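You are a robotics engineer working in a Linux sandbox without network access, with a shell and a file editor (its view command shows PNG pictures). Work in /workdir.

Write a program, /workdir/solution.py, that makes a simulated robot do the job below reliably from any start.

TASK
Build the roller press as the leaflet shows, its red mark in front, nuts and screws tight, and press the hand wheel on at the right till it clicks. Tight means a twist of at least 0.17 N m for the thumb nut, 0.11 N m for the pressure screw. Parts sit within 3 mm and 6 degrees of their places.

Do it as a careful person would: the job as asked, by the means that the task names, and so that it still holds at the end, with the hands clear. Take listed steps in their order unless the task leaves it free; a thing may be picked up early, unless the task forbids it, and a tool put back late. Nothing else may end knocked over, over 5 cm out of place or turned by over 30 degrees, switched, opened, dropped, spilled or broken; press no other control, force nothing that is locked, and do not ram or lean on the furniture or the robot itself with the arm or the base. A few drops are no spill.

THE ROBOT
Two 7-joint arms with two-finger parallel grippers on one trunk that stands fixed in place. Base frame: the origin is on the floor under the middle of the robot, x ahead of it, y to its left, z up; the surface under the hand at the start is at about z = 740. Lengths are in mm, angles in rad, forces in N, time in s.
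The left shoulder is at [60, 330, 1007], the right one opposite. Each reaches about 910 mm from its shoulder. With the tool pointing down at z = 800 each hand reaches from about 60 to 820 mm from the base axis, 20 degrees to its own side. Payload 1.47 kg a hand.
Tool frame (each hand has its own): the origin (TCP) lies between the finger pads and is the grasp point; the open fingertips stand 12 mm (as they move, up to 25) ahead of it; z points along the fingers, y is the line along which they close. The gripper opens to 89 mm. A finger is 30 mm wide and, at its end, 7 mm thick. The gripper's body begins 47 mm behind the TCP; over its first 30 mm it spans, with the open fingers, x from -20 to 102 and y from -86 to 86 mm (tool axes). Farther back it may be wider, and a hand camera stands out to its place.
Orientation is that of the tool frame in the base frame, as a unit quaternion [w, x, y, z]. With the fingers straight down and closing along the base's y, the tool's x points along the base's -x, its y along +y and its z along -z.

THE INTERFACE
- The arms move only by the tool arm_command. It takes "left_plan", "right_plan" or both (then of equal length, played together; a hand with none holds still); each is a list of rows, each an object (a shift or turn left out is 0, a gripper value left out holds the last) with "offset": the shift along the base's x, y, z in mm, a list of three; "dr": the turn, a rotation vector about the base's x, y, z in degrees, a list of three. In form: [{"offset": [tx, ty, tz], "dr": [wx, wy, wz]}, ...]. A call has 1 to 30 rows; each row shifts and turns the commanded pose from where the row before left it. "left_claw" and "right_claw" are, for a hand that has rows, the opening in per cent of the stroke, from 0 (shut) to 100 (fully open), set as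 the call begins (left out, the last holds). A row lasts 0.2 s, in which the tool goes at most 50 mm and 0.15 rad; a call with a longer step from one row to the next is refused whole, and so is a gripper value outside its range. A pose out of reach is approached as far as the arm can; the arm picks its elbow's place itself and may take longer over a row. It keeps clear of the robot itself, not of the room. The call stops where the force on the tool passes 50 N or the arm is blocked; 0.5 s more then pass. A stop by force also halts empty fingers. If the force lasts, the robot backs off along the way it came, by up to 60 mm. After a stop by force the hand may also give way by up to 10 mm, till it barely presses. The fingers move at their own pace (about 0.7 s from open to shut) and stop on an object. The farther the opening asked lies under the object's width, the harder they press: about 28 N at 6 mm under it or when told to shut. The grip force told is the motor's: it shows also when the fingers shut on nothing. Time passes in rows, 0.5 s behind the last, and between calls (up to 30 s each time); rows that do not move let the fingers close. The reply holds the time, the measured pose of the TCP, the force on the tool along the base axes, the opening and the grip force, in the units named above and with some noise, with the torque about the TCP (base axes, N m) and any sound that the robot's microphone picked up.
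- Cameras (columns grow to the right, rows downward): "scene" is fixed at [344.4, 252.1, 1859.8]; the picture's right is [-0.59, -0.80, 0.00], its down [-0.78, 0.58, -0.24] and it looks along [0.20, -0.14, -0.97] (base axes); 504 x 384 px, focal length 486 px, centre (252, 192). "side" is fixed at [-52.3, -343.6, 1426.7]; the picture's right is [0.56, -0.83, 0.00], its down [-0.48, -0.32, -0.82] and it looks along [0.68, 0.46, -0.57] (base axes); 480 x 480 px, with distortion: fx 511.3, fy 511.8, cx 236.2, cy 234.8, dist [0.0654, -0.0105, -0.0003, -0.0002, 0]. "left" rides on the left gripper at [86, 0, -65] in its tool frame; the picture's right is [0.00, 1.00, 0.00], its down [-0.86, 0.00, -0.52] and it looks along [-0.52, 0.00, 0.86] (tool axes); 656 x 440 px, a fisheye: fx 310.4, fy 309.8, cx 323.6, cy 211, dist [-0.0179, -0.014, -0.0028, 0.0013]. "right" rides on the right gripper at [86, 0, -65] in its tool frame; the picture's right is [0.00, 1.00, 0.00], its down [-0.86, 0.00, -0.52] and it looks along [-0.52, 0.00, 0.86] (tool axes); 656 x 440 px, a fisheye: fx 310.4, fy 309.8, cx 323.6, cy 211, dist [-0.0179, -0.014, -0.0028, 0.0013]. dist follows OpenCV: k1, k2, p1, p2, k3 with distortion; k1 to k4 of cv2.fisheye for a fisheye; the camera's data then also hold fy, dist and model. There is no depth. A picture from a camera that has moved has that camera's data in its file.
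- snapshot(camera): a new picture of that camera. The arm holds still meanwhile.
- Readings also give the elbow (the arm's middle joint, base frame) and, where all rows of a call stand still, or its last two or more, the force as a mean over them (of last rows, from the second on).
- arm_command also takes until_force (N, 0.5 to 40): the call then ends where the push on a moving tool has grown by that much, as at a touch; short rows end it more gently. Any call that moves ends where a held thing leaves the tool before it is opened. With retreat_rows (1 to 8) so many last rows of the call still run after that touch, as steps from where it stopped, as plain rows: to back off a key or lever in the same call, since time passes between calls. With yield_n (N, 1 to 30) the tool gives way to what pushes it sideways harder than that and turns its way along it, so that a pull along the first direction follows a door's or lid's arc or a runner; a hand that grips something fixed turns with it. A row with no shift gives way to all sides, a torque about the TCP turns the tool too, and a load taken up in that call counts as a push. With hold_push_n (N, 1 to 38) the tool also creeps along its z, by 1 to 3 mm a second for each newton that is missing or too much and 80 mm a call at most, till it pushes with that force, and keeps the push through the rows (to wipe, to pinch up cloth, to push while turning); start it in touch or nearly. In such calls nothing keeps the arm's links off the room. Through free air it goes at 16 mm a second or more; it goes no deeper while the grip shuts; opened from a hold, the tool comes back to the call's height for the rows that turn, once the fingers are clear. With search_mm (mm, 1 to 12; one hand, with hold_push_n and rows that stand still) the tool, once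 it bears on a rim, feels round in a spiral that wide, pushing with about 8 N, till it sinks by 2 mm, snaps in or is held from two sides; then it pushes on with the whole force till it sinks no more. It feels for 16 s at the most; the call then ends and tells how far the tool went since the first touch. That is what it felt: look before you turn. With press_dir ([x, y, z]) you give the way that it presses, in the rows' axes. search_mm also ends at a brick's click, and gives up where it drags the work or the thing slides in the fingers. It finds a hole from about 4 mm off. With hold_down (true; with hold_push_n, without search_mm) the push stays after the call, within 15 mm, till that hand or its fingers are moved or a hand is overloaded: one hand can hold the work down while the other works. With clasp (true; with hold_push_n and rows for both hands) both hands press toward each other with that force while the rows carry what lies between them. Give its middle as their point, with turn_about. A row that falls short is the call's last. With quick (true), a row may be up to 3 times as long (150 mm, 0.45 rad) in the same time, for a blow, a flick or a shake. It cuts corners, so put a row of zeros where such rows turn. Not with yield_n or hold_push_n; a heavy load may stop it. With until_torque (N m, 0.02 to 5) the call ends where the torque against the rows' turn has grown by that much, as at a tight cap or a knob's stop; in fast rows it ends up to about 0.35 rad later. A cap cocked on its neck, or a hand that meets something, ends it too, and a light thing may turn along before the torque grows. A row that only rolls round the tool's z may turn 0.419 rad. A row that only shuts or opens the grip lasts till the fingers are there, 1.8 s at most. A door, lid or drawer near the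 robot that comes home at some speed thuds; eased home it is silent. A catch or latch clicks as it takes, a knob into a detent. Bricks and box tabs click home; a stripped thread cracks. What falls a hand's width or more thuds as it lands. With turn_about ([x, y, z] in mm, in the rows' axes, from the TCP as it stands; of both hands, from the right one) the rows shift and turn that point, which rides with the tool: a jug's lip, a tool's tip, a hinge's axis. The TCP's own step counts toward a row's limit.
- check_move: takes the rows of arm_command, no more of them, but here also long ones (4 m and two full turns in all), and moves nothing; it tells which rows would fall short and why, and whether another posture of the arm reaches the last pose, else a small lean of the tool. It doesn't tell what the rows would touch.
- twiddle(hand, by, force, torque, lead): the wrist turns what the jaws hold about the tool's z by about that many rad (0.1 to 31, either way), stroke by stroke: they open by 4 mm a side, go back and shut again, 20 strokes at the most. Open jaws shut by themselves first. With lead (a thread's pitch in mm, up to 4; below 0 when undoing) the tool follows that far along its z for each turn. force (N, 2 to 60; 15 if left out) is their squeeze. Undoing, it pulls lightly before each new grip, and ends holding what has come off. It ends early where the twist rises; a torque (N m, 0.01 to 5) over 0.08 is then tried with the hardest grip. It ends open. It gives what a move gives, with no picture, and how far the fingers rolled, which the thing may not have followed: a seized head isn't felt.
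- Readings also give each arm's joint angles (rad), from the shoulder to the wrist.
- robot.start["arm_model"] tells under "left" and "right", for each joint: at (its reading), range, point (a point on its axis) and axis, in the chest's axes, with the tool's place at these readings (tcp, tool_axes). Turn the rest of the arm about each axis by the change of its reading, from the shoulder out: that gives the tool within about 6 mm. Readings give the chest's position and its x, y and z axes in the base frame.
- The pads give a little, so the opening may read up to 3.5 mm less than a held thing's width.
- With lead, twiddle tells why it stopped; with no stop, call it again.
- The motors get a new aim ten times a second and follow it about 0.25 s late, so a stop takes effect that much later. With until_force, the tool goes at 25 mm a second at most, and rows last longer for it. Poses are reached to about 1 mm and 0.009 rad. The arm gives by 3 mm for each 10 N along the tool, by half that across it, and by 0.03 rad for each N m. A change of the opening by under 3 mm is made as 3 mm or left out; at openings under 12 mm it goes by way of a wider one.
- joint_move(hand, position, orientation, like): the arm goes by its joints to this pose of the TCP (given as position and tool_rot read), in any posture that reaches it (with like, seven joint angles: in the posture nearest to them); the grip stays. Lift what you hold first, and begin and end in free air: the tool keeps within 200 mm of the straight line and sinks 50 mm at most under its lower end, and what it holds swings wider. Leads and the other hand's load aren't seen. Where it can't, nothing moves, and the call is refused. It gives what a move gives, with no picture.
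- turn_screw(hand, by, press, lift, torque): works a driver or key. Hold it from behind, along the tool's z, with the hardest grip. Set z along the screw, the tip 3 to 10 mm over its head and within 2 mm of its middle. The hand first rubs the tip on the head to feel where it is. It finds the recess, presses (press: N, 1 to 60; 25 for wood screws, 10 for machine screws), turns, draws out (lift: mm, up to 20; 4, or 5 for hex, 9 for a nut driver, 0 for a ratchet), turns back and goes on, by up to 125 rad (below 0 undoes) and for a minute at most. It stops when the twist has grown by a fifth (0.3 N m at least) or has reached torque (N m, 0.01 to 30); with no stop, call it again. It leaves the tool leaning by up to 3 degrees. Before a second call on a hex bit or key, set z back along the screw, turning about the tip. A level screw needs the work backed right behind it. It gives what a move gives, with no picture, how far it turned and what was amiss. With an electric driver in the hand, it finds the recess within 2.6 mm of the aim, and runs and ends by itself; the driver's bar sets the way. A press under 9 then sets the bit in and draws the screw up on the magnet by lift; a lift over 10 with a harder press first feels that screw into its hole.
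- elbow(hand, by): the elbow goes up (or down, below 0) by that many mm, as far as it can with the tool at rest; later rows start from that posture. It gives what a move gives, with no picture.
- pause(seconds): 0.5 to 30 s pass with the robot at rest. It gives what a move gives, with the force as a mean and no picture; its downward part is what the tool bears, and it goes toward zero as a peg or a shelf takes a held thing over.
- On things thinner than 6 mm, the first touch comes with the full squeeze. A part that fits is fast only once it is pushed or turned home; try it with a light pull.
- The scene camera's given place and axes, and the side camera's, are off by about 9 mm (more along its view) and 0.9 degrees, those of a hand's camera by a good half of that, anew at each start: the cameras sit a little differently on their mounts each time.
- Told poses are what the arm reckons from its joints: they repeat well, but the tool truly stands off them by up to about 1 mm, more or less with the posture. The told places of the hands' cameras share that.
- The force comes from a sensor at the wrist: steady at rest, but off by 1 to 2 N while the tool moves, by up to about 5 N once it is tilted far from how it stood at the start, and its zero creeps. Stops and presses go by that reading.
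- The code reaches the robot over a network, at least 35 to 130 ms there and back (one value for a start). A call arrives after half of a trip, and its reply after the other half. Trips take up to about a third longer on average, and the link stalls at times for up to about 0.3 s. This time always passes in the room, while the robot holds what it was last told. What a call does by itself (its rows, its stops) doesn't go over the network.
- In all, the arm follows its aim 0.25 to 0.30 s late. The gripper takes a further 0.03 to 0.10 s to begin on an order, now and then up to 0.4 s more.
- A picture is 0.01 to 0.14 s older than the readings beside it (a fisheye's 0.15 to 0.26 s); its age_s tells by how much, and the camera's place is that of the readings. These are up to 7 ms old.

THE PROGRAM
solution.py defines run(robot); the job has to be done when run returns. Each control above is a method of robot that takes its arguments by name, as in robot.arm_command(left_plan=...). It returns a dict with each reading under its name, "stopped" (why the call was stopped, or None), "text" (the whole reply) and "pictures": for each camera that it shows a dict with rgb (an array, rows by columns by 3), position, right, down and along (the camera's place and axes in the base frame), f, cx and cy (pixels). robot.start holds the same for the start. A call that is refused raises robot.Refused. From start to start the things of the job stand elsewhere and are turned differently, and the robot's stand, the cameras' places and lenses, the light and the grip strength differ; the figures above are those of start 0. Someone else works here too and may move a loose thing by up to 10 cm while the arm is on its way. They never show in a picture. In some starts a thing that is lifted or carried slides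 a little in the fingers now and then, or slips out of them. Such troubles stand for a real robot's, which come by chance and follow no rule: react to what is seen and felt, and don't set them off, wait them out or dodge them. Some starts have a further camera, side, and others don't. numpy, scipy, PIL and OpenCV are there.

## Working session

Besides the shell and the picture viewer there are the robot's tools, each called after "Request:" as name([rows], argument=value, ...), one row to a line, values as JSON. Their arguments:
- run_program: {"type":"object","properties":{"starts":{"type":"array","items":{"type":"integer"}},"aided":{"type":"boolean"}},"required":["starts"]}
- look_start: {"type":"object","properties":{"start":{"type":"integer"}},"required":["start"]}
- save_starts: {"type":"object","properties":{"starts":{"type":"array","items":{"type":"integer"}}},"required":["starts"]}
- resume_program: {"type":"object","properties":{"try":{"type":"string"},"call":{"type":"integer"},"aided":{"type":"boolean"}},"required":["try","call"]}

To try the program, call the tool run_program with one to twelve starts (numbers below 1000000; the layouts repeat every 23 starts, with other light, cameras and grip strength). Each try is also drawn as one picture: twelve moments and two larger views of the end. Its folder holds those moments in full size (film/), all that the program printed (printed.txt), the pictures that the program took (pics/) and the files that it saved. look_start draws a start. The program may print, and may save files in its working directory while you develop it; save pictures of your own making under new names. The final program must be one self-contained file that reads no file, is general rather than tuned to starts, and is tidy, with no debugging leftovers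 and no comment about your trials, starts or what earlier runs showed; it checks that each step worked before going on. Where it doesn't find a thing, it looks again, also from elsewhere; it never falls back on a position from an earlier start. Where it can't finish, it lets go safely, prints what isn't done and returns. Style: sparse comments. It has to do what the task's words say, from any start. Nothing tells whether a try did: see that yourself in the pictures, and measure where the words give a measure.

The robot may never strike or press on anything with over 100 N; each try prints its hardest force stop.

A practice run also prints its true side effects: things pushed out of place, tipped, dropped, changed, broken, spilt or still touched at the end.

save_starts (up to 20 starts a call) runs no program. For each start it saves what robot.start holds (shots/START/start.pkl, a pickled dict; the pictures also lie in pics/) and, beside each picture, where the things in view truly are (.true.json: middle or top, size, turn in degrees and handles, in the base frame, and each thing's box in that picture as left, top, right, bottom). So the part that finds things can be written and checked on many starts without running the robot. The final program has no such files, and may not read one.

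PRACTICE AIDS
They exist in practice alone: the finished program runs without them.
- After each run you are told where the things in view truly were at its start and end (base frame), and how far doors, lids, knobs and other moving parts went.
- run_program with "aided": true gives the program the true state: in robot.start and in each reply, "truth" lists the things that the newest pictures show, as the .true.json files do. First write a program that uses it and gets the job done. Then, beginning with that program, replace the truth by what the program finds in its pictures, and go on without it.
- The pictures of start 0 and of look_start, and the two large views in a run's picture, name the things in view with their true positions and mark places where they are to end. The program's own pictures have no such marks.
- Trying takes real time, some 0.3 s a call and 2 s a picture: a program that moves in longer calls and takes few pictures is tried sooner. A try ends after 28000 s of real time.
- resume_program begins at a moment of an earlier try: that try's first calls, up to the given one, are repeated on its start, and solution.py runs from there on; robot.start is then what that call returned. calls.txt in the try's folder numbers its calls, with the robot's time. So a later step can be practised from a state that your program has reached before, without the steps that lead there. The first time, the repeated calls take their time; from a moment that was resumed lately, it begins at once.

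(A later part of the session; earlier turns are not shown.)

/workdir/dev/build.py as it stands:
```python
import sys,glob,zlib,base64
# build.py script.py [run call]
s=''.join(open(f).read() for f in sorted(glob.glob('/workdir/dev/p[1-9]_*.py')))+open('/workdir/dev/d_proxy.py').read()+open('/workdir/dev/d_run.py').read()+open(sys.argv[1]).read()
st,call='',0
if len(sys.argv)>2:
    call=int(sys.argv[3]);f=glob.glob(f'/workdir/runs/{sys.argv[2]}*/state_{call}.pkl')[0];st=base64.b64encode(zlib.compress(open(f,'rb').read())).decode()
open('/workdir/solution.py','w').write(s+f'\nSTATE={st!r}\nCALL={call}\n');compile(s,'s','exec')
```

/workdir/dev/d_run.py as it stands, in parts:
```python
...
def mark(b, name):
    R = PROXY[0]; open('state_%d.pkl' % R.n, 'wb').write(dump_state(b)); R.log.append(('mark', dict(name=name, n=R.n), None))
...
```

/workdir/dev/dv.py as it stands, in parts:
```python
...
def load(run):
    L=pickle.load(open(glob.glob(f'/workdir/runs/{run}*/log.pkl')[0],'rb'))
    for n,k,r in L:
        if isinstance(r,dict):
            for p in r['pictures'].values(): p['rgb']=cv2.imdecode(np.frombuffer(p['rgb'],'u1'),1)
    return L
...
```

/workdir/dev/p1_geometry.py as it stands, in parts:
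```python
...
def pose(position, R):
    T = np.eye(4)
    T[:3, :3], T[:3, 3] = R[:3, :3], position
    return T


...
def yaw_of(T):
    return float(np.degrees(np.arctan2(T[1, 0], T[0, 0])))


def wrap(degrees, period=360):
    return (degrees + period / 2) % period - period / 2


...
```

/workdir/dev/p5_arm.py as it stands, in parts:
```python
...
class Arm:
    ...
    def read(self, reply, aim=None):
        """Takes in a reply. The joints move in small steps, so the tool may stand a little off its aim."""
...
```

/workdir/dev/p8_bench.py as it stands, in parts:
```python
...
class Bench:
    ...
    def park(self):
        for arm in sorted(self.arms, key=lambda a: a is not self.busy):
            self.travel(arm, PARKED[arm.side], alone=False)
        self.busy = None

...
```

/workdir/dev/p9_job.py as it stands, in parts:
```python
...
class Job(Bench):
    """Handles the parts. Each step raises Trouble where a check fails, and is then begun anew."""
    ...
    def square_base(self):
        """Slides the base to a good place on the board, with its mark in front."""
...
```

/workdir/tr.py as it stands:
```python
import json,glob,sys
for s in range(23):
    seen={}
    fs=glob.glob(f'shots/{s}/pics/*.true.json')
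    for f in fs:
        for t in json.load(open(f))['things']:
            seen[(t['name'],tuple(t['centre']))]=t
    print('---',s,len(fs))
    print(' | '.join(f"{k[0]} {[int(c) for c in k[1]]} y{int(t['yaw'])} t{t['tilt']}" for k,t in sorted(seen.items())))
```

```bash
cd /workdir/dev && cat p3_vision.py p6_find.py; cat d_proxy.py d_run.py tr.py
```

```text
# ---------------------------------------------------------------- pictures and model fitting

MOUNT = pose([86.4, 0, -64.9], np.array([[0, 1, 0], unit([-0.856, 0, -0.517]), unit([-0.517, 0, 0.856])]).T)
LEVEL, LOOSE = (6, 6, 0.1, 0.05, 0.05, 8), (6, 6, 4, 6, 6, 8)


class View:
    """One picture of a hand's camera."""

    def __init__(self, picture, arm, gripper):
        self.data, self.rgb, self.arm, self.gripper = picture, picture["rgb"], arm, gripper
        u, _, vt = np.linalg.svd(np.array([picture["right"], picture["down"], picture["along"]]).T)
        self.tool = self.told = pose(picture["position"], u @ vt) @ inv(MOUNT)
        self.smooth = cv2.GaussianBlur(self.rgb.astype(np.float32), (0, 0), 0.7)
        self.cache = {}

    @property
    def camera(self):
        return self.tool @ self.arm.mount

    @property
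    def eye(self):
        return self.camera[:3, 3]

    def pixels(self, Q):
        p, r = self.data, np.hypot(Q[..., 0], Q[..., 1]) + 1e-9
        t = np.minimum(np.arctan2(r, Q[..., 2]), 1.4)
        return Q[..., :2] * (t * self.stretch(t) / r)[..., None] * [p["f"], p["fy"]] + [p["cx"], p["cy"]]

    def stretch(self, t):
        k, t2 = self.data["dist"], t * t
        return 1 + t2 * (k[0] + t2 * (k[1] + t2 * (k[2] + t2 * k[3])))

    def project(self, P):
        return self.pixels(apply(inv(self.camera), P))

    def rays(self, uv):
        p = self.data
        q = (uv - [p["cx"], p["cy"]]) / [p["f"], p["fy"]]
        t = r = np.linalg.norm(q, axis=-1, keepdims=True) + 1e-9
        for _ in range(8):
            t = r / self.stretch(t)
        return np.concatenate([q / r * np.sin(t), np.cos(t)], -1) @ self.camera[:3, :3].T

    def inside(self, uv, margin=4):
        h, w = self.rgb.shape[:2]
        u, v = uv[..., 0], uv[..., 1]
        return (np.minimum(np.minimum(u, w - 1 - u), np.minimum(v, h - 1 - v)) > margin) & (
            np.hypot(u - self.data["cx"], v - self.data["cy"]) < 318 - margin)

    def faces(self, part):
        return dist(self.eye, part.centre) < 470 and self.inside(self.project(part.centre), -part.shape.radius)

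    def sample(self, uv, image=None):
        image = self.smooth if image is None else image
        grid = np.asarray(uv, np.float32).reshape(-1, 2)
        n = len(grid)
        grid = np.vstack([grid, np.zeros((-n % 1024 + 1024, 2), np.float32)]).reshape(-1, 1024, 2)
        values = cv2.remap(image, grid, None, cv2.INTER_LINEAR, borderMode=cv2.BORDER_REPLICATE)
        return values.reshape(-1, *image.shape[2:])[:n].reshape(*uv.shape[:-1], *image.shape[2:])

    def clear(self, P, others=()):
        """Which points lie in the picture with neither the fingers nor other parts before them."""
        seen = self.inside(self.project(P))
        for shape, T in [(p.shape, p.pose) for p in others] + [(self.gripper, self.tool)]:
            if seen.any():
                back = inv(T)
                seen[seen] = ~shape.hides(apply(back, self.eye), apply(back, P[seen]))
        return seen

    def outline(self, shape, T, others=()):
        """The visible edge points of a shape: in its own frame, in pixels, and their normals in the picture."""
        local, tangent = shape.outline(apply(inv(T), self.eye))
        seen = self.clear(apply(T, local), others)
        local, tangent = local[seen], tangent[seen]
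        uv = self.project(apply(T, local))
        d = self.project(apply(T, local + 0.1 * tangent)) - uv
        length = np.linalg.norm(d, axis=1)
        keep = length > 0.3 * np.median(length) if len(d) else np.zeros(0, bool)
        return local[keep], uv[keep], unit(d[keep])[:, ::-1] * [1, -1]

    def edges_near(self, uv, normal, reach):
        """For each point, how far along its normal the most telling edge lies, and that edge's weight."""
        s = np.arange(-reach - 1.5, reach + 1.6, 0.5)
        along = normal[:, ::-1] * [1, -1]
        line = uv[:, None] + s[:, None] * normal[:, None]
        left, middle, right = (self.sample(line + k * along[:, None]) for k in (-1, 0, 1))
        profile = (left + middle + right) / 3
        across = np.linalg.norm(profile[:, 2:] - profile[:, :-2], axis=2)
        lengthwise = np.linalg.norm(right - left, axis=2)[:, 1:-1] / 2
        strength = across / (np.linalg.norm(profile[:, 1:-1], axis=2) * 0.02 + 1.6)
        a, b, c = across[:, :-2], across[:, 1:-1], across[:, 2:]
        weight = np.clip(strength[:, 1:-1] - 0.7, 0, None)
        weight = weight / (weight + 1.5) * ((b >= a) & (b > c) & (b > 1.6 * lengthwise[:, 1:-1]))
        offset = s[2:-2] + 0.25 * np.clip((a - c) / np.minimum(a - 2 * b + c, -1e-6), -1, 1)
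        best = np.argmax(weight * np.exp(-0.5 * (offset / (0.6 * reach)) ** 2), 1)
        rows = np.arange(len(uv))
        return offset[rows, best], weight[rows, best]

    def tint(self):
        """Logarithms of red and of blue over green, and of green."""
        r, g, b = np.log(self.smooth + 4).transpose(2, 0, 1)
        return np.dstack([r - g, b - g, g])

    def silhouette(self, shape, T):
        mask = np.zeros(self.rgb.shape[:2], np.uint8)
        for hull in np.split((16 * self.project(apply(T, shape.skin))).astype(np.int32), shape.cuts):
            cv2.fillConvexPoly(mask, cv2.convexHull(hull), 1, shift=4)
        return mask

    def fingers(self):
        return self.silhouette(self.gripper, self.tool)

    def covered(self, parts):
        mask = np.zeros_like(self.fingers)
        for part in parts:
            if self.inside(self.project(part.centre), -part.shape.radius):
                mask |= self.silhouette(part.shape, part.pose)
        return cv2.dilate(mask, np.ones((5, 5))) > 0

    def coloured(self, kind):
        """How well each pixel has one of the kind's colours, told against that of the board, and not the table's."""
        if kind not in self.cache:
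            def near(middle, spread):
                return np.exp(-np.sum(((self.tint - middle) / spread) ** 2, 2) ** 2 / 16)
            best = np.max([near(self.arm.wood + c[:3], c[3:]) for c in kind.colours], 0)
            self.cache[kind] = np.float32(best * (1 - near(self.arm.table, [0.03, 0.05, 0.35])))
        return self.cache[kind]

    def ridges(self, blur):
        """Edges as vectors at twice their direction's angle."""
        if blur not in self.cache:
            gx, gy = (cv2.Sobel(self.smooth, cv2.CV_32F, *order) / 8 for order in ((1, 0), (0, 1)))
            field = np.dstack([np.sum(gx * gx - gy * gy, 2), np.sum(2 * gx * gy, 2)])
            floor = (np.linalg.norm(self.smooth, axis=2) * 0.02 + 1.6) ** 2
            field /= (np.linalg.norm(field, axis=2) + 4 * floor)[..., None]
            self.cache[blur] = cv2.GaussianBlur(field, (0, 0), blur) * min(1 + 0.5 * blur, 2.5)
        return self.cache[blur]

    def best_shift(self, part, reach):
        """How well, by colour and edges, the part's image fits when shifted by up to reach pixels, and that shift."""
        _, uv, normal = self.outline(part.shape, part.pose)
        body = self.silhouette(part.shape, part.pose)
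        if len(uv) < 10 or not body.any():
            return 0.0, np.zeros(2)
        x, y, w, h = cv2.boundingRect(body)
        blur = int(np.clip(max(w, h) / 35, 1, 4))
        pad = 3 + blur
        body = np.pad(body[y:y + h, x:x + w], pad)
        band = cv2.dilate(body, np.ones((2 * pad + 1,) * 2, np.uint8)) - body
        kernel = np.zeros((*body.shape, 3), np.float32)
        kernel[..., 0] = 0.6 * body / body.sum() - 0.3 * band / band.sum()
        u, v = np.clip(np.round(uv).astype(int) - [x - pad, y - pad], 0, np.array(body.shape[::-1]) - 1).T
        np.add.at(kernel[..., 1:], (v, u), np.c_[normal[:, 0] ** 2 - normal[:, 1] ** 2, 2 * normal.prod(1)] / len(uv))
        move = np.float32([[1, 0, pad + reach - x], [0, 1, pad + reach - y]])
        size = (body.shape[1] + 2 * reach, body.shape[0] + 2 * reach)
        window = np.dstack([cv2.warpAffine(a, move, size, flags=cv2.INTER_NEAREST) for a in (self.coloured(part.kind), self.ridges(blur))])
        window, kernel = (cv2.resize(a, None, fx=1 / blur, fy=1 / blur, interpolation=cv2.INTER_AREA) for a in (window, kernel))
        _, score, _, at = cv2.minMaxLoc(cv2.matchTemplate(window, kernel, cv2.TM_CCORR))
        return score * blur ** 2, np.array(at, float) * blur - reach


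class Match:
    """The edge points of a part paired with the edges found near them in one view, in the frame T that it moves with."""

    def __init__(self, view, part, others, T):
        self.view, self.part = view, part
        local, _, self.normal = view.outline(part.shape, part.pose, [o for o in others if o is not part])
        self.local = apply(inv(T) @ part.pose, local)

    def seek(self, T, reach):
        uv = self.view.project(apply(T, self.local))
        self.offset, self.weight = self.view.edges_near(uv, self.normal, reach)
        self.target = uv + self.offset[:, None] * self.normal
        return self

    def rows(self, T, scale):
        """Weighted misses in pixels, and their rates for a step of the frame and for one of the camera."""
        camera = self.view.camera
        P = apply(T, self.local)
        Q = apply(inv(camera), P)
        uv = self.view.pixels(Q)
        miss = np.sum((self.target - uv) * self.normal, 1)
        g = np.stack([np.sum((self.view.pixels(Q + 0.01 * e) - uv) * self.normal, 1) for e in np.eye(3)], 1) * 100
        w = 0.5 * np.sqrt(self.weight) * np.clip(1 - (miss / scale) ** 2, 0, None)
        g = g @ camera[:3, :3].T * w[:, None]
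        return miss * w, np.c_[g, np.cross(P - T[:3, 3], g)], -np.c_[g, np.cross(P - camera[:3, 3], g)]

    def agreeing(self):
        return float(np.sum(np.minimum(1, 2.5 * self.weight) * np.exp(-0.5 * (self.offset / 0.9) ** 2)))


def matches_of(views, parts, others, T=None):
    found = [Match(v, p, others, p.pose if T is None else T) for v in views for p in parts if v.faces(p)]
    return [m for m in found if len(m.local) > 5]


def both(R):
    return np.kron(np.eye(2), R[:3, :3])


def prior_rows(T, expected, spread, axes=SAME):
    W = np.diag(1 / np.r_[spread[:3], np.radians(spread[3:])]) @ both(axes).T
    return W @ np.r_[expected[:3, 3] - T[:3, 3], rotvec(expected, T)], W


def agreement(views, parts, others=()):
    """The share of the parts' visible edges that the pictures show, and how many edge points are visible."""
    found = [m.seek(m.part.pose, 2) for m in matches_of(views, parts, [*parts, *others])]
    count = sum(len(m.local) for m in found)
    return sum(m.agreeing() for m in found) / max(count, 1), count


def fit(views, parts, spread, others=(), reaches=(6, 4, 3, 2, 2), axes=SAME, expected=None):
    """Moves parts as one until their edges lie on those of the pictures, and gives their agreement.
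    spread: how far (mm, degrees; about axes) the first part's middle may lie from where it is expected."""
    middle = shift(*parts[0].shape.centre)
    T = parts[0].pose @ middle
    expected, links = T if expected is None else expected @ middle, [inv(T) @ p.pose for p in parts]
    for i, reach in enumerate(reaches):
        if i % 2 == 0:
            found = matches_of(views, parts, [*parts, *others], T)
        for m in found:
            m.seek(T, reach)
        for scale in (2.0, 1.2, 0.9):
            rows = [m.rows(T, scale * reach) for m in found] + [prior_rows(T, expected, spread, axes)]
            r, J = np.concatenate([r[0] for r in rows]), np.vstack([r[1] for r in rows])
            T = stepped(T, np.linalg.solve(J.T @ J, J.T @ r))
        for p, link in zip(parts, links):
            p.pose = T @ link
    return agreement(views, parts, others)


def adjust(views, parts, reaches):
    """Fits the cameras' mounts and the places of resting parts to all views together. A reach of None pairs whole outlines."""
    arms = list({v.arm: None for v in views})
    blocks = {thing: np.arange(6 * i, 6 * i + 6) for i, thing in enumerate([*parts, *views, *arms])}
    first = {p: p.pose for p in parts}
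    for reach in reaches:
        found = [m.seek(m.part.pose, reach or 2) for m in matches_of(views, parts, parts)]
        if not reach:
            for m in found:
                score, by = m.view.best_shift(m.part, 32)
                m.target = m.view.project(apply(m.part.pose, m.local)) + by
                m.weight = np.full(len(m.local), max(score - 0.4, 0))
        for scale in (2.0, 1.2, 0.9) if reach else (60, 40, 20, 12, 8):
            H, g = np.zeros((6 * len(blocks),) * 2), np.zeros(6 * len(blocks))
            terms = [([p], *prior_rows(p.pose, first[p], (20, 20, 0.2, 0.2, 0.2, 10) if p.level else LOOSE)) for p in parts]
            terms += [([v], *prior_rows(v.tool, v.told, (0.4, 0.4, 0.4, 0.06, 0.06, 0.06))) for v in views]
            terms += [([a], *prior_rows(a.mount, MOUNT, (4, 4, 9, 0.5, 0.5, 0.5), MOUNT)) for a in arms]
            for m in found:
                v = m.view
                r, of_part, of_camera = m.rows(m.part.pose, scale * (reach or 1))
                of_tool = of_camera + np.c_[np.zeros((len(r), 3)), np.cross(v.eye - v.tool[:3, 3], of_camera[:, :3])]
                terms.append(([m.part, v, v.arm], r, np.c_[of_part, of_tool, of_camera @ both(v.tool)]))
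            for things, r, J in terms:
                at = np.concatenate([blocks[t] for t in things])
                H[np.ix_(at, at)] += J.T @ J
                g[at] += J.T @ r
            step = np.linalg.solve(H, g)
            for things, name in ((parts, "pose"), (views, "tool"), (arms, "mount")):
                for t in things:
                    setattr(t, name, stepped(getattr(t, name), step[blocks[t]]))


# ---------------------------------------------------------------- finding things

GRID = np.stack(np.meshgrid(np.arange(250, 1100, 4.0), np.arange(-700, 900, 4.0), indexing="ij"), -1)


def on_level(view, uv, z):
    rays = view.rays(uv)
    return view.eye + rays * ((z - view.eye[2]) / np.minimum(rays[..., 2:], -0.05))


def from_above(view, image, z):
    """An image laid out on the level z over GRID; nan where the view does not show it well."""
    P = np.dstack([GRID, np.full(GRID.shape[:2], z)])
    uv = view.project(P)
    free = view.sample(uv, view.fingers) == 0
    good = view.inside(uv) & free & (np.linalg.norm(P - view.eye, axis=2) < 1.5 * (view.eye[2] - z) + 30)
    values = view.sample(uv, image)
    values[~good] = np.nan
    return values


def find_board(views):
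    """Learns the colours of board and table in each camera. Gives the board's frame and its half sides."""
    votes, seen = np.zeros(GRID.shape[:2]), np.zeros(GRID.shape[:2])
    for arm in {v.arm for v in views}:
        maps = np.array([from_above(v, v.tint, BOARD) for v in views if v.arm is arm])
        tints = maps[np.isfinite(maps[..., 0])]
        warm = tints[(abs(tints[:, 0] - 0.18) < 0.18) & (abs(tints[:, 1] + 0.42) < 0.25)]
        arm.wood = np.median(warm[warm[:, 2] > np.percentile(warm[:, 2], 30)], 0)
        off = tints - arm.wood
        arm.table = np.median(tints[np.all(abs(off - [-0.23, 0.25, -0.4]) < [0.07, 0.12, 0.4], 1)], 0)
        votes += np.all(abs(maps - arm.wood) < [0.08, 0.16, 0.7], -1).sum(0)
        seen += np.isfinite(maps[..., 0]).sum(0)
    wood = ndimage.binary_opening(votes > 0.4 * seen + 0.01, iterations=2)
    labels, _ = ndimage.label(ndimage.binary_dilation(wood, iterations=5))
    cells = GRID[wood & (labels == np.bincount(labels[wood]).argmax())]
    (x, y), sides, degrees = cv2.minAreaRect(cells.astype(np.float32))
    yaw = wrap(degrees, 90)
    return flat(x, y, BOARD, yaw), np.array(sides)[::1 if abs(wrap(degrees - yaw, 180)) < 45 else -1] / 2


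def colour_share(views, part, others):
    hits = total = 0
    for view in views:
        if view.faces(part):
            v, u = np.nonzero(view.silhouette(part.shape, part.pose))
            uv = np.c_[u, v][::max(1, len(u) // 150)]
            points = view.eye + view.rays(uv) * (dist(view.eye, part.centre) - 0.3 * part.shape.radius)
            u, v = uv[view.clear(points, [o for o in others if o is not part])].T
            hits, total = hits + view.coloured(part.kind)[v, u].sum(), total + len(u)
    return hits / max(total, 1)


def settle(part, views, others, reaches=(4, 3, 2, 2)):
    """Refines a resting part's pose, as lying flat unless the pictures tell otherwise, and rates it."""
    share, _ = fit(views, [part], LEVEL, others, reaches)
    if len([v for v in views if v.faces(part)]) > 1 and share > 0.2:
        free = Part(part.kind, part.pose)
        free_share, _ = fit(views, [free], LOOSE, [o for o in others if o is not part], (8, 6, 4, 3, 2, 2))
        if free_share > share + 0.08:
            share, part.pose, part.level = free_share, free.pose, False
    part.quality = share * min(1, 0.2 + 1.3 * colour_share(views, part, others))
    return part


def lying(kind, rest, spot, yaw, level=BOARD):
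    return flat(*spot, level, yaw) @ shift(*-apply(rest, kind.shape.centre)[:2]) @ rest


def guesses(kind, view, spot, reach, keep, level=BOARD):
    """The best fitting ways for a part to lie near a spot."""
    found = []
    for rest in kind.rests:
        tried = []
        for yaw in np.arange(0, kind.period(rest), 7.5 if kind.shape.radius > 40 else 15):
            part = Part(kind, lying(kind, rest, spot, yaw, level))
            if not view.inside(view.project(part.centre), -30):
                continue
            score, by = view.best_shift(part, int(reach * view.data["f"] / dist(view.eye, part.centre)) + 2)
            part.pose = moved(part.pose, on_level(view, view.project(part.centre) + by, part.centre[2]) - part.centre)
            tried.append((score, part))
        scores = np.array([t[0] for t in tried])
        found += [t for t, s, a, b in zip(tried, scores, np.roll(scores, 1), np.roll(scores, -1)) if s >= max(a, b)]
    found.sort(key=lambda t: -t[0])
    return [part for score, part in found[:keep] if score > max(0.25, 0.65 * found[0][0])]


def overlap(a, b):
    return dist(a.centre, b.centre) < a.shape.radius + b.shape.radius and min(
        p.shape.depth(apply(inv(p.pose) @ q.pose, np.vstack([q.shape.skin, q.shape.core]))).min()
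        for p, q in ((a, b), (b, a))) < -2


def clearest(views, point, radius, others):
    ring = ring_points(point, 2, radius, radius / 2)[0]
    return max(views, key=lambda v: v.clear(ring, others).mean() * (v.eye[2] - point[2]) / dist(v.eye, point) ** 1.5)


def levelled(part):
    """The part laid flat on the board, or on rails, in the way that is nearest to how it lies."""
    rest = min(part.kind.rests, key=lambda R: angle(nearest_up(part, R), Z) + abs(BOARD + apply(R, part.shape.centre)[2] - part.centre[2]))
    up = nearest_up(part, rest)
    R = turn(np.cross(up, Z), angle(up, Z)) @ part.pose
    return pose([*part.centre[:2], BOARD + apply(rest, part.shape.centre)[2]], R) @ shift(*-part.shape.centre)


def nearest_up(part, rest):
    """Where the direction points now that is up when the part lies in that way."""
    kind = part.kind
    if kind.round_axis is None:
        return max(((part.pose @ twin)[:3, :3] @ rest[2, :3] for twin in kind.twins), key=lambda up: up[2])
    axis, rise = part.pose[:3, kind.round_axis], rest[2, kind.round_axis]
    across = unit(Z - axis * axis[2]) * np.sqrt(max(1 - rise ** 2, 0))
    return max((across + rise * (part.pose @ twin)[:3, kind.round_axis] for twin in kind.twins), key=lambda up: up[2])


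def hunt(kind, count, views, known, area, alone=False, level=BOARD):
    """Finds up to count further parts of a kind in an area of GRID. alone: each is fitted in its clearest view only."""
    if count < 1:
        return []
    z = level + apply(kind.rests[0], kind.shape.centre)[2] * (0.2 if kind is BASE else 1)
    maps = [from_above(v, np.where(v.covered(known), np.nan, v.coloured(kind)), z) for v in views]
    evidence = np.nansum(maps, 0) / (np.isfinite(maps).sum(0) + 0.7)
    evidence = ndimage.gaussian_filter(evidence * area, kind.shape.radius / 12)
    reach, found, pool = 10 + 0.35 * kind.shape.radius, [], []
    for _ in range(count + 5):
        if evidence.max() < 0.03:
            break
        spot = GRID.reshape(-1, 2)[evidence.argmax()]
        evidence[np.linalg.norm(GRID - spot, axis=2) < reach] = 0
        view = clearest(views, np.r_[spot, z], kind.shape.radius, known)
        for part in guesses(kind, view, spot, reach, 8 if kind is BEARING else 4, level):
            fit([view], [part], LEVEL, known, (7, 5, 3))
            pool.append(settle(part, [view] if alone else views, known + found))
        best = max(pool, key=lambda p: p.quality, default=None)
        if best and best.quality > kind.sure and not any(overlap(best, p) for p in known + found):
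            found.append(best)
            evidence[best.shape.depth(apply(inv(best.pose), np.c_[GRID.reshape(-1, 2), np.full(evidence.size, z)])).reshape(evidence.shape) < 12] = 0
        pool = [p for p in pool if not any(overlap(p, o) for o in known + found)]
        if len(found) == count:
            return found
    for part in sorted(pool, key=lambda p: -p.quality):
        if len(found) < count and part.quality > 0.6 * kind.sure and not any(overlap(part, p) for p in found):
            found.append(part)
    return found


def find_stands(screws, views, known):
    """The little stands of the screws: under those that stand, and near those that lie."""
    stands = []
    for screw in screws:
        if screw.pose[2, 2] > 0.9:
            stands.append(Part(STAND, shift(*screw.pose[:2, 3], BOARD)))
            continue
        found = []
        for spot in screw.centre[:2] + list(itertools.product(range(-60, 61, 20), repeat=2)):
            view = clearest(views, np.r_[spot, BOARD + 10], 9, known)
            for stand in guesses(STAND, view, spot, 12, 1):
                share, _ = fit(views, [stand], LEVEL, known, (4, 3, 2, 2))
                if share > 0.35 and not any(overlap(stand, p) for p in known if p is not screw):
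                    found.append((share, stand))
        stands += [max(found, key=lambda f: f[0])[1]] if found else []
    return stands


def follow_up(view, parts, spread, others, reach):
    """Fits parts that may lie up to about reach pixels from where they are expected."""
    first = [p.pose for p in parts]
    share, _ = fit([view], parts, spread, others)
    if share < 0.6:
        trials = [Part(p.kind, T) for p, T in zip(parts, first)]
        centre = trials[0].centre
        by = on_level(view, view.project(centre) + view.best_shift(trials[0], reach)[1], centre[2]) - centre
        for trial in trials:
            trial.pose = moved(trial.pose, by)
        other_share, _ = fit([view], trials, spread, [o for o in others if o not in parts])
        if other_share > share + 0.05:
            share = other_share
            for part, trial in zip(parts, trials):
                part.pose = trial.pose
    return share


def within(frame, half, margin=0):
    """The cells of GRID in a rectangle."""
    return np.all(abs((GRID - frame[:2, 3]) @ frame[:2, :2]) < np.add(half, margin), -1)


def face_mark(base, views):
    """Turns the base's frame so that its mark lies on the red."""
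    mark = np.array([(-85, y, 14) for y in range(-18, 19, 6)])

    def redness(T):
        P = apply(T, mark)
        return sum((v.sample(v.project(P), v.coloured(BRIDGE)) * v.clear(P)).sum() for v in views)

    base.pose = max(base.pose, base.pose @ HALF_TURN, key=redness)


import pickle, time, traceback, base64, zlib
np.set_printoptions(precision=2, suppress=True, linewidth=170)
class Proxy:
    def __init__(s, robot, n=0):
        s.r = robot; s.start = robot.start; s.Refused = robot.Refused; s.log = [('start', {}, robot.start)]; s.n = n
    def __getattr__(s, name):
        f = getattr(s.r, name)
        def g(**k):
            k = {a: b for a, b in k.items() if b is not None}
            try: r = f(**k)
            except s.Refused as e:
                s.n += 1; s.log.append((name, k, repr(e))); raise
            s.n += 1; s.log.append((name, k, r)); return r
        return g
    def save(s):
        L = []
        for n, k, r in s.log:
            if isinstance(r, dict):
                r = dict(r); r['pictures'] = {c: dict(p, rgb=cv2.imencode('.png', p['rgb'])[1].tobytes()) for c, p in r.get('pictures', {}).items()}
            L.append((n, k, r))
        pickle.dump(L, open('log.pkl', 'wb'))


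import io, sys
_KINDS = {k.name: k for k in KINDS + [STAND]}
ALL = [*FRAME, *NUTS, *SCREWS, HAND_WHEEL]
class _P(pickle.Pickler):
    def persistent_id(s, o):
        if isinstance(o, Kind): return ('k', o.name)
        if isinstance(o, Proxy): return ('r', '')
        if isinstance(o, Step): return ('t', ALL.index(o))
        if isinstance(o, Shape):
            for k in _KINDS.values():
                if k.shape is o: return ('s', k.name)
        if isinstance(o, type) and globals().get(o.__name__) is o and o.__module__ == Bench.__module__: return ('c', o.__name__)
def dump_state(b):
    for a in b.arms: a.kinematics_ = None
    f = io.BytesIO(); _P(f).dump(b); return f.getvalue()
def load_state(data, R):
    class U(pickle.Unpickler):
        def persistent_load(s, p): return ALL[p[1]] if p[0] == 't' else _KINDS[p[1]] if p[0] == 'k' else R if p[0] == 'r' else _KINDS[p[1]].shape if p[0] == 's' else globals()[p[1]]
    return U(io.BytesIO(data)).load()
_fit = fit
FITS = []
def fit(views, parts, spread, others=(), *a, **k):
    before = parts[0].pose; r = _fit(views, parts, spread, others, *a, **k)
    who = sys._getframe(1).f_code.co_name
    if who not in ('hunt', 'settle', 'find_stands', '<lambda>') and PROXY:
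        p = parts[0]; axes = k.get('axes', SAME)[:3, :3]
        PROXY[0].log.append(('fit', dict(who=who, kind=p.kind.name, share=r[0], count=r[1], d=np.r_[(p.centre - apply(before, p.shape.centre)) @ axes, np.degrees(rotvec(p.pose, before)) @ axes],
            mount=views[0].arm.mount, tool=views[0].tool, parts=[(q.kind.name, q.pose) for q in {*parts, *others}], at=p.centre), None))
    return r
PROXY = []
def mark(b, name):
    R = PROXY[0]; open('state_%d.pkl' % R.n, 'wb').write(dump_state(b)); R.log.append(('mark', dict(name=name, n=R.n), None))
def run(robot):
    R = Proxy(robot, CALL); PROXY[:] = [R]; t = time.time()
    try:
        b = load_state(zlib.decompress(base64.b64decode(STATE)), R) if STATE else Job(R)
        script(b, R)
    except Exception:
        print(traceback.format_exc()[-420:])
        try: mark(b, 'error')
        except Exception: pass
    finally:
        R.save(); print('real', round(time.time() - t), 'calls', R.n)
from dv import *
import re
L=load(sys.argv[1]);lo=int(sys.argv[2]) if len(sys.argv)>2 else 0;hi=int(sys.argv[3]) if len(sys.argv)>3 else 9999
pics=len(sys.argv)>4;n=None;ims=[];KN={k.name:k for k in KINDS+[STAND]}
marks=[(i,k['n']) for i,(nm,k,r) in enumerate(L) if nm=='mark']
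n=marks[0][1]-sum(nm not in('mark','fit','start') for nm,k,r in L[:marks[0][0]]) if marks else 0
f=lambda a,d=1:' '.join('%.*f'%(d,x) for x in a);last={}
for nm,k,r in L[1:]:
    if nm not in('mark','fit'): n+=1
    if nm=='snapshot': pic=r['pictures'][k['camera']];side=k['camera'];pn=n
    elif isinstance(r,dict): last=r
    if not lo<=n<=hi: continue
    if nm=='mark': print('==',k['name'],'@',k['n'])
    elif nm=='fit':
        print('     %s %s %.2f/%d'%(k['who'],k['kind'],k['share'],k['count']),f(k['d'],2))
        if pics:
            class a: mount=k['mount']
            v=View(pic,a,hand_shape(round(last.get(side+'_width',89)),grown=1.5));v.tool=k['tool']
            im=overlay(v,[Part(KN[a],T) for a,T in k['parts']],float(sys.argv[4]))
            z=float(sys.argv[4]);im=np.ascontiguousarray(im[int(60*z):int(420*z),int(124*z):int(524*z)]);cv2.putText(im,str(pn),(4,22),0,.8,(0,255,255),2)
            ims=[x for x in ims if x[0]!=pn]+[(pn,im)]
    elif nm!='snapshot' and not pics:
        h=k.get('hand') or ('left' if 'left_plan' in k else 'right')
        o={a.replace(h+'_',''):(round(b,1) if isinstance(b,float) else b) for a,b in k.items() if a not in('left_plan','right_plan','hand','position','orientation','like','press_dir')}
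        if isinstance(r,str): print(n,nm,o,r);continue
        if nm=='check_move': continue
        extra=[l for l in r['text'].split('\n') if l and not re.match(r'(time_s|left_|right_|chest|left joints|right joints)',l)]
        print(n,h[0],nm[:5] if nm!='arm_command' else len(k.get(h+'_plan')),' '.join('%s=%s'%(a[:7],b) for a,b in o.items()),'|',f(r[h+'_position']),'w%.1f'%r[h+'_width'],'F',f(r[h+'_contact_force'],0),*[re.sub(r'\(.*? hand\): |; the commanded.*|the force on the tool changed by as much as was asked|stopped in ','',e)[:330] for e in extra])
if pics: sheet([x[1] for x in ims],4 if float(sys.argv[4])<1.3 else 3)
```

```bash
cd /workdir/dev && cat dv.py | head -60 && ls ../runs | tail -12 && python - <<'E'
import pickle,glob
L=pickle.load(open(glob.glob('/workdir/runs/031*/log.pkl')[0],'rb'))
for n,k,r in L[::-1]:
    if isinstance(r,dict) and r.get('truth'):
        print(r['truth'][:2]);break
E
```

```text
import pickle,json,os,sys,time,glob
from PIL import Image
def src(*names):
    for f in names: exec(compile(open('/workdir/dev/'+f+'.py').read(),f+'.py','exec'),globals())
src(*sorted(os.path.basename(f)[:-3] for f in glob.glob('/workdir/dev/p[0-9]_*.py')))
np.set_printoptions(precision=2,suppress=True,linewidth=170)
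def load(run):
    L=pickle.load(open(glob.glob(f'/workdir/runs/{run}*/log.pkl')[0],'rb'))
    for n,k,r in L:
        if isinstance(r,dict):
            for p in r['pictures'].values(): p['rgb']=cv2.imdecode(np.frombuffer(p['rgb'],'u1'),1)
    return L
def sheet(ims,cols,name='a'):
    h=max(i.shape[0] for i in ims);w=max(i.shape[1] for i in ims)
    ims=[np.pad(i,((0,h-i.shape[0]),(0,w-i.shape[1]),(0,0))) for i in ims];ims+=[ims[0]*0]*(-len(ims)%cols)
    Image.fromarray(np.vstack([np.hstack(ims[i:i+cols]) for i in range(0,len(ims),cols)])).save(f'/workdir/{name}.png')
def overlay(v,parts,z=1,crop=None,gamma=.75):
    im=cv2.resize(v.rgb,None,fx=z,fy=z,interpolation=cv2.INTER_CUBIC)
    im=(255*(im/255)**gamma).astype('u1')
    for p in parts:
        _,uv,_=v.outline(p.shape,p.pose,[o for o in parts if o is not p])
        for u in uv: cv2.circle(im,tuple(int(16*((c+.5)*z-.5)) for c in u),6 if z<2 else 11,(255,0,255),-1,cv2.LINE_AA,4)
    if crop is not None:
        c=(v.project(np.array(crop[0],float))*z).astype(int);w,h=crop[1:]
        im=cv2.getRectSubPix(im,(w,h),(float(c[0]),float(c[1])))
    return im
class FakeRobot:
    def __init__(s,L): s.start=L[0][2]
def survey(run):
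    L=load(run);R=FakeRobot(L);A={h:Arm(R,h) for h in('left','right')}
    V=[View(r['pictures'][k['camera']],A[k['camera']],hand_shape(89,grown=1.5)) for n,k,r in L if n=='snapshot'][:8]
    return A,V
NAMES={'press base':BASE,'side cheek':CHEEK,'brass bearing':BEARING,'thin runner':RUNNER,'bed roller':ROLLER,'drive roller':DRIVE,'sliding bed':BED,'red bridge':BRIDGE,'thumb nut':NUT}
def truth(s):
    seen={}
    for f in glob.glob(f'/workdir/shots/{s%23}/pics/*.true.json'):
        for t in json.load(open(f))['things']: seen[(t['name'],tuple(t['centre']))]=t
    out=[]
    for t in seen.values():
        k=NAMES[t['name']];T=flat(*t['centre'],t['yaw']+(180 if k.round_axis==1 else 90))
        if k is BEARING and t['tilt']>90: T=T@turn(X,180)
        out.append(Part(k,T@shift(*-k.shape.centre)))
    return out
RUNS=['009_start9','009_start12','009_start13','010_start5','010_start6','010_start19','010_start0','010_start8']
024_start18
025_start18
026_start18
027_start18
028_start18
029_start0
029_start12
029_start5
029_start9
030_start12
031_start9
032_start9
[{'name': 'press base', 'centre': [562.0, 79.0, 808.0], 'size': [170.0, 190.0, 126.0], 'yaw': -44.0, 'tilt': 3, 'foot_top_z': [739.0, 876.0]}, {'name': 'bed roller', 'centre': [748.0, -195.0, 762.0], 'size': [32.0, 32.0, 154.0], 'yaw': 171.0, 'tilt': 90, 'foot_top_z': [745.0, 779.0]}]
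```

```bash
cd /workdir/dev && cat > s2.py <<'E'
def script(b, R):
    drag = b.drag
    def truth():
        for n, k, r in R.log[::-1]:
            if isinstance(r, dict):
                for t in r.get('truth') or []:
                    if t['name'] == 'press base': return t['centre'], t['yaw'] + 90, t['tilt']
    def d(stud, way, length, turning, lift=0):
        y0 = yaw_of(b.base.pose); mark(b, 'drag'); n = len(R.log)
        drag(stud, way, length, turning, lift)
        F = max(np.linalg.norm(r[b.busy.side + '_contact_force'][:2]) for _, _, r in R.log[n:] if isinstance(r, dict) and b.busy.side + '_contact_force' in r)
        st = any(r.get('stopped') for _, _, r in R.log[n:] if isinstance(r, dict))
        print(R.n, b.busy.side[0], 'L%d' % length, lift or '', 'want %.0f got %.0f' % (turning, wrap(yaw_of(b.base.pose) - y0)), 'F%.0f' % F, 'STOP' * st, np.round(b.base.pose[:2, 3]), '%.0f' % yaw_of(b.base.pose), truth())
    b.drag = d
    print('board', b.board[:2, 3], yaw_of(b.board), b.half)
    b.square_base(); b.done = 2; del b.drag; mark(b, 'squared'); print(b.base.pose[:2, 3], yaw_of(b.base.pose), len(b.parts)); b.park()
E
python build.py s2.py 029_start9 24
```

```text
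(no output)
```

Request:
resume_program(try="029_start9", call=24, aided=true)

```text
start 9: the program ran to its end; ended at 59 s after 0 calls; force stops 0; side effects: none; picture: runs/033_start9/film.png
truly, at the start (base frame, mm): press base middle [517.0, 94.0, 808.0], turned 2.0 degrees; bed roller middle [693.0, -120.0, 762.0], turned -179.0 degrees; drive roller middle [758.0, -132.0, 762.0], turned -179.0 degrees; side cheek middle [678.0, 220.0, 792.0], turned -89.0 degrees; thin runner middle [634.0, -121.0, 754.0], turned -179.0 degrees; brass bearing middle [488.0, 223.0, 758.0], turned -169.0 degrees; brass bearing middle [508.0, 357.0, 758.0], turned -89.0 degrees; red bridge middle [629.0, -257.0, 757.0], turned -89.0 degrees; side cheek middle [677.0, 282.0, 792.0], turned -89.0 degrees; thin runner middle [584.0, -123.0, 754.0], turned -179.0 degrees; brass bearing middle [525.0, 506.0, 758.0], turned -105.0 degrees; brass bearing middle [507.0, 425.0, 758.0], turned -89.0 degrees; red bridge middle [630.0, -312.0, 757.0], turned -89.0 degrees; sliding bed middle [728.0, 470.0, 762.0], turned -6.0 degrees; thumb nut middle [513.0, -31.0, 753.0], turned -12.0 degrees; thumb nut middle [515.0, -97.0, 753.0], turned -89.0 degrees
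truly, at the end (base frame, mm): press base middle [517.0, 94.0, 808.0], turned 2.0 degrees; bed roller middle [693.0, -120.0, 762.0], turned -179.0 degrees; drive roller middle [758.0, -132.0, 762.0], turned -179.0 degrees; side cheek middle [678.0, 220.0, 792.0], turned -89.0 degrees; thin runner middle [634.0, -121.0, 754.0], turned -179.0 degrees; brass bearing middle [488.0, 223.0, 758.0], turned -169.0 degrees; brass bearing middle [508.0, 357.0, 758.0], turned -89.0 degrees; red bridge middle [629.0, -257.0, 757.0], turned -89.0 degrees; side cheek middle [677.0, 282.0, 792.0], turned -89.0 degrees; thin runner middle [584.0, -123.0, 754.0], turned -179.0 degrees; brass bearing middle [525.0, 506.0, 758.0], turned -105.0 degrees; brass bearing middle [507.0, 425.0, 758.0], turned -89.0 degrees; red bridge middle [630.0, -312.0, 757.0], turned -89.0 degrees; sliding bed middle [728.0, 470.0, 762.0], turned -6.0 degrees; thumb nut middle [513.0, -31.0, 753.0], turned -12.0 degrees; thumb nut middle [515.0, -97.0, 753.0], turned -89.0 degrees
board [626.85  83.26] 1.1088120937336325 [165.22 440.76]
py", line 1855, in mark
    R = PROXY[0]; open('state_%d.pkl' % R.n, 'wb').write(dump_state(b)); R.log.append(('mark', dict(name=name, n=R.n), None))
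                                                         ~~~~~~~~~~^^^
  File "solution.py", line 1838, in dump_state
    f = io.BytesIO(); _P(f).dump(b); return f.getvalue()
                      ~~~~~~~~~~^^^
AttributeError: Can't get local object 'script.<locals>.d'

real 0 calls 24
```

```bash
cd /workdir/dev && python - <<'E'
s=open('s2.py').read()
s=s.replace("drag = b.drag","drag = Job.drag").replace("def d(stud,","def d(b, stud,").replace("drag(stud, way, length, turning, lift)\n","drag(b, stud, way, length, turning, lift)\n").replace("b.drag = d","Job.drag = d").replace("del b.drag; ","")
open('s2.py','w').write(s)
E
python build.py s2.py 029_start9 24
```

```text
(no output)
```

Request:
resume_program(try="029_start9", call=24, aided=true)

```text
start 9: the program ran to its end; ended at 449 s after 269 calls; force stops 0; side effects: none; picture: runs/034_start9/film.png
truly, at the start (base frame, mm): press base middle [517.0, 94.0, 808.0], turned 2.0 degrees; bed roller middle [693.0, -120.0, 762.0], turned -179.0 degrees; drive roller middle [758.0, -132.0, 762.0], turned -179.0 degrees; side cheek middle [678.0, 220.0, 792.0], turned -89.0 degrees; thin runner middle [634.0, -121.0, 754.0], turned -179.0 degrees; brass bearing middle [488.0, 223.0, 758.0], turned -169.0 degrees; brass bearing middle [508.0, 357.0, 758.0], turned -89.0 degrees; red bridge middle [629.0, -257.0, 757.0], turned -89.0 degrees; side cheek middle [677.0, 282.0, 792.0], turned -89.0 degrees; thin runner middle [584.0, -123.0, 754.0], turned -179.0 degrees; brass bearing middle [525.0, 506.0, 758.0], turned -105.0 degrees; brass bearing middle [507.0, 425.0, 758.0], turned -89.0 degrees; red bridge middle [630.0, -312.0, 757.0], turned -89.0 degrees; sliding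 bed middle [728.0, 470.0, 762.0], turned -6.0 degrees; thumb nut middle [513.0, -31.0, 753.0], turned -12.0 degrees; thumb nut middle [515.0, -97.0, 753.0], turned -89.0 degrees
truly, at the end (base frame, mm): press base middle [664.0, 83.0, 809.0], turned -74.0 degrees; bed roller middle [696.0, -121.0, 762.0], turned -179.0 degrees; drive roller middle [762.0, -133.0, 762.0], turned -179.0 degrees; side cheek middle [681.0, 219.0, 792.0], turned -89.0 degrees; thin runner middle [637.0, -122.0, 754.0], turned -179.0 degrees; brass bearing middle [491.0, 223.0, 758.0], turned -169.0 degrees; brass bearing middle [511.0, 356.0, 758.0], turned -89.0 degrees; red bridge middle [631.0, -257.0, 757.0], turned -89.0 degrees; side cheek middle [679.0, 281.0, 792.0], turned -89.0 degrees; thin runner middle [587.0, -123.0, 754.0], turned -179.0 degrees; brass bearing middle [528.0, 506.0, 758.0], turned -106.0 degrees; brass bearing middle [509.0, 424.0, 758.0], turned -89.0 degrees; red bridge middle [632.0, -312.0, 757.0], turned -89.0 degrees; sliding bed middle [731.0, 469.0, 762.0], turned -7.0 degrees; thumb nut middle [515.0, -32.0, 753.0], turned -12.0 degrees; thumb nut middle [517.0, -98.0, 753.0], turned -89.0 degrees
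board [626.85  83.26] 1.1088120937336325 [165.22 440.76]
37 r L30 8 want 0 got -4 F12  [536.  95.] 89 ([536.0, 95.0, 809.0], 89.0, 0)
49 l L32  want -8 got -2 F9 STOP [539.  95.] 87 ([540.0, 95.0, 809.0], 87.0, 0)
59 l L16  want 0 got 0 F1 STOP [541.  94.] 87 ([541.0, 94.0, 809.0], 87.0, 0)
70 l L16  want 2 got 1 F6 STOP [544.  92.] 88 ([543.0, 92.0, 809.0], 88.0, 0)
81 l L48  want -10 got -17 F10  [577.  89.] 72 ([577.0, 90.0, 809.0], 72.0, 0)
94 l L24  want -7 got -5 F11  [568.  87.] 67 ([569.0, 86.0, 809.0], 67.0, 0)
104 l L16  want -5 got -4 F4  [577.  88.] 63 ([577.0, 89.0, 809.0], 63.0, 0)
115 l L32  want -7 got -11 F9  [596.  82.] 52 ([596.0, 82.0, 809.0], 52.0, 0)
127 l L16  want -2 got -1 F16  [599.  76.] 51 ([599.0, 75.0, 809.0], 51.0, 0)
139 l L8  want -1 got 0 F17  [599.  75.] 51 ([599.0, 74.0, 809.0], 51.0, 0)
150 l L8  want -1 got -0 F15  [599.  75.] 51 ([599.0, 74.0, 809.0], 51.0, 0)
162 l L8  want -2 got 0 F8  [598.  75.] 51 ([599.0, 74.0, 809.0], 51.0, 0)
174 l L8  want -1 got -0 F15  [599.  75.] 51 ([599.0, 74.0, 809.0], 51.0, 0)
186 l L8  want -2 got 0 F9  [599.  75.] 51 ([599.0, 74.0, 809.0], 51.0, 0)
197 l L8  want -2 got -1 F17  [601.  74.] 51 ([600.0, 74.0, 809.0], 51.0, 0)
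208 l L8  want -2 got -0 F18  [601.  74.] 51 ([601.0, 74.0, 809.0], 51.0, 0)
220 l L16  want -4 got -4 F15  [609.  71.] 47 ([608.0, 71.0, 809.0], 47.0, 0)
232 l L8  want -2 got -0 F16  [607.  72.] 47 ([608.0, 71.0, 809.0], 47.0, 0)
243 l L8  want -2 got 0 F15  [608.  71.] 47 ([608.0, 71.0, 809.0], 47.0, 0)
255 l L8  want -2 got -0 F19  [609.  71.] 46 ([609.0, 71.0, 809.0], 47.0, 0)
267 l L40  want -11 got -11 F20  [630.  67.] 36 ([629.0, 69.0, 809.0], 36.0, 0)
279 l L16  want -4 got -3 F11  [636.  67.] 33 ([635.0, 69.0, 809.0], 33.0, 0)
290 l L56  want -15 got -17 F8  [665.  81.] 16 ([664.0, 83.0, 809.0], 16.0, 0)
876, in d
    drag(b, stud, way, length, turning, lift)
    ~~~~^^^^^^^^^^^^^^^^^^^^^^^^^^^^^^^^^^^^^
  File "solution.py", line 1640, in drag
    self.travel(arm, moved(at(side), 66 * Z), 26)
    ~~~~~~~~~~~^^^^^^^^^^^^^^^^^^^^^^^^^^^^^^^^^^
  File "solution.py", line 1294, in travel
    raise Trouble(f"the {arm.side} arm did not get where it was sent")
<run_path>.Trouble: the left arm did not get where it was sent

real 552 calls 293
```

```bash
cd /workdir/dev && python tr.py 034_start9 37 72 | grep -v '^     ' | cut -c1-200; echo ...; python tr.py 034_start9 128 140 | grep -v '^     '| cut -c1-200; echo ...; python tr.py 034_start9 280 295 | grep -v '^     '| cut -c1-400
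```

```text
== drag @ 37
38 r 19  | 399.3 -482.6 1021.7 w26.0 F -0 0 0
39 l 15 claw=29.3 | 599.8 122.7 912.7 w26.0 F -0 0 -0
41 l 1  | 598.7 121.8 900.4 w26.0 F 0 -0 0
42 l 11 until_f=8 | 598.5 122.6 846.6 w26.0 F -0 -0 -0
43 l 1 claw=0.0 | 598.9 122.2 846.8 w5.6 F 1 -1 -0
44 l 8 until_f=25 | 604.6 120.5 845.0 w5.6 F 8 -3 0 row 6 
45 l 2  | 604.4 120.5 845.0 w5.6 F 9 -3 0
46 l 3  | 604.6 120.4 845.0 w5.6 F 2 1 -0
47 l 1 claw=29.3 | 604.0 118.9 846.2 w26.0 F -1 -0 0
48 l 5  | 603.7 118.3 912.7 w26.0 F -0 -0 -0
== drag @ 49
50 l 8 claw=29.3 | 478.0 126.1 913.2 w26.0 F -0 0 -0
52 l 1  | 478.3 125.1 902.0 w26.0 F -0 -0 0
53 l 11 until_f=8 | 478.1 125.5 847.5 w26.0 F -0 0 -0
54 l 1 claw=0.0 | 478.0 125.6 847.1 w5.6 F 0 -0 0
55 l 5 until_f=25 | 478.8 124.8 846.7 w5.6 F -1 -0 0 row 5 
56 l 2  | 478.8 124.8 846.7 w5.6 F -0 -1 0
57 l 1 claw=29.3 | 478.7 125.1 848.1 w26.0 F -0 -0 0
58 l 5  | 479.4 125.1 913.6 w26.0 F -0 0 0
== drag @ 59
60 l 10 claw=29.3 | 603.1 62.0 912.8 w26.0 F -0 -0 0
62 l 1  | 602.6 61.9 900.3 w26.0 F -0 -0 0
63 l 11 until_f=8 | 602.4 62.2 845.9 w26.0 F -0 0 0
64 l 1 claw=0.0 | 602.4 62.2 846.1 w5.6 F -0 -0 1
65 l 5 until_f=25 | 605.1 61.5 846.1 w5.6 F 3 -1 0 row 5 
66 l 2  | 605.1 61.6 846.1 w5.6 F 5 -3 0
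67 l 3  | 605.1 61.5 846.1 w5.6 F 0 -0 0
68 l 1 claw=29.3 | 604.7 61.6 846.4 w26.0 F -0 -0 0
69 l 5  | 604.8 61.5 912.5 w26.0 F -1 -0 0
== drag @ 70
71 l 9 claw=29.3 | 607.1 117.9 913.0 w26.0 F -1 -0 -0
...
128 l 6 claw=29.3 | 628.9 13.2 912.6 w26.0 F -1 -0 -0
130 l 1  | 628.9 12.0 900.4 w26.0 F -0 -0 0
131 l 11 until_f=8 | 628.8 11.9 846.6 w26.0 F -1 -0 -0
132 l 1 claw=0.0 | 628.9 12.1 846.8 w5.6 F -1 0 0
133 l 3 until_f=25 | 629.0 11.9 846.8 w5.6 F -10 12 4
134 l 2  | 629.1 11.7 846.8 w5.6 F -11 13 5
135 l 3  | 628.9 11.8 846.8 w5.6 F 4 2 -2
136 l 3  | 628.9 11.9 846.8 w5.6 F 1 2 -0
137 l 1 claw=29.3 | 627.4 10.1 847.9 w26.0 F -1 -1 -0
138 l 5  | 626.9 9.8 913.6 w26.0 F -1 -0 -0
== drag @ 139
140 l 6 claw=29.3 | 629.1 11.6 912.9 w26.0 F -1 -0 -0
...
280 l 6 claw=29.3 | 626.6 136.0 913.3 w26.0 F -1 -0 -0
282 l 1  | 626.0 136.0 901.0 w26.0 F -0 -0 0
283 l 11 until_f=8 | 625.6 136.0 847.0 w26.0 F -1 -0 0
284 l 1 claw=0.0 | 625.5 136.1 847.1 w5.6 F -1 -0 0
285 l 13 until_f=25 | 675.2 150.0 846.7 w5.6 F -8 -2 2
286 l 2  | 675.2 150.0 846.7 w5.6 F -8 -2 2
287 l 3  | 675.1 150.0 846.7 w5.6 F -2 -3 -0
288 l 1 claw=29.3 | 676.5 152.8 848.0 w26.0 F -1 -0 -0
289 l 5  | 676.6 152.7 913.6 w26.0 F -0 -0 -0
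== drag @ 290
291 l 9 claw=29.3 | 701.0 32.7 918.2 w26.0 F -0 -0 -0 left hand out of reach, approached as far as the arm can: row 8 (row 8: the arm is stretched; short by 12.0 mm and 0.0 rad)
292 l joint  | 688.2 38.6 928.5 w26.0 F -1 0 -0
293 l 2  | 700.4 32.0 920.3 w26.0 F -0 -0 1 left hand out of reach, approached as far as the arm can: row 1 (row 1: the arm is stretched; short by 13.0 mm and 0.0 rad)
== error @ 293
```

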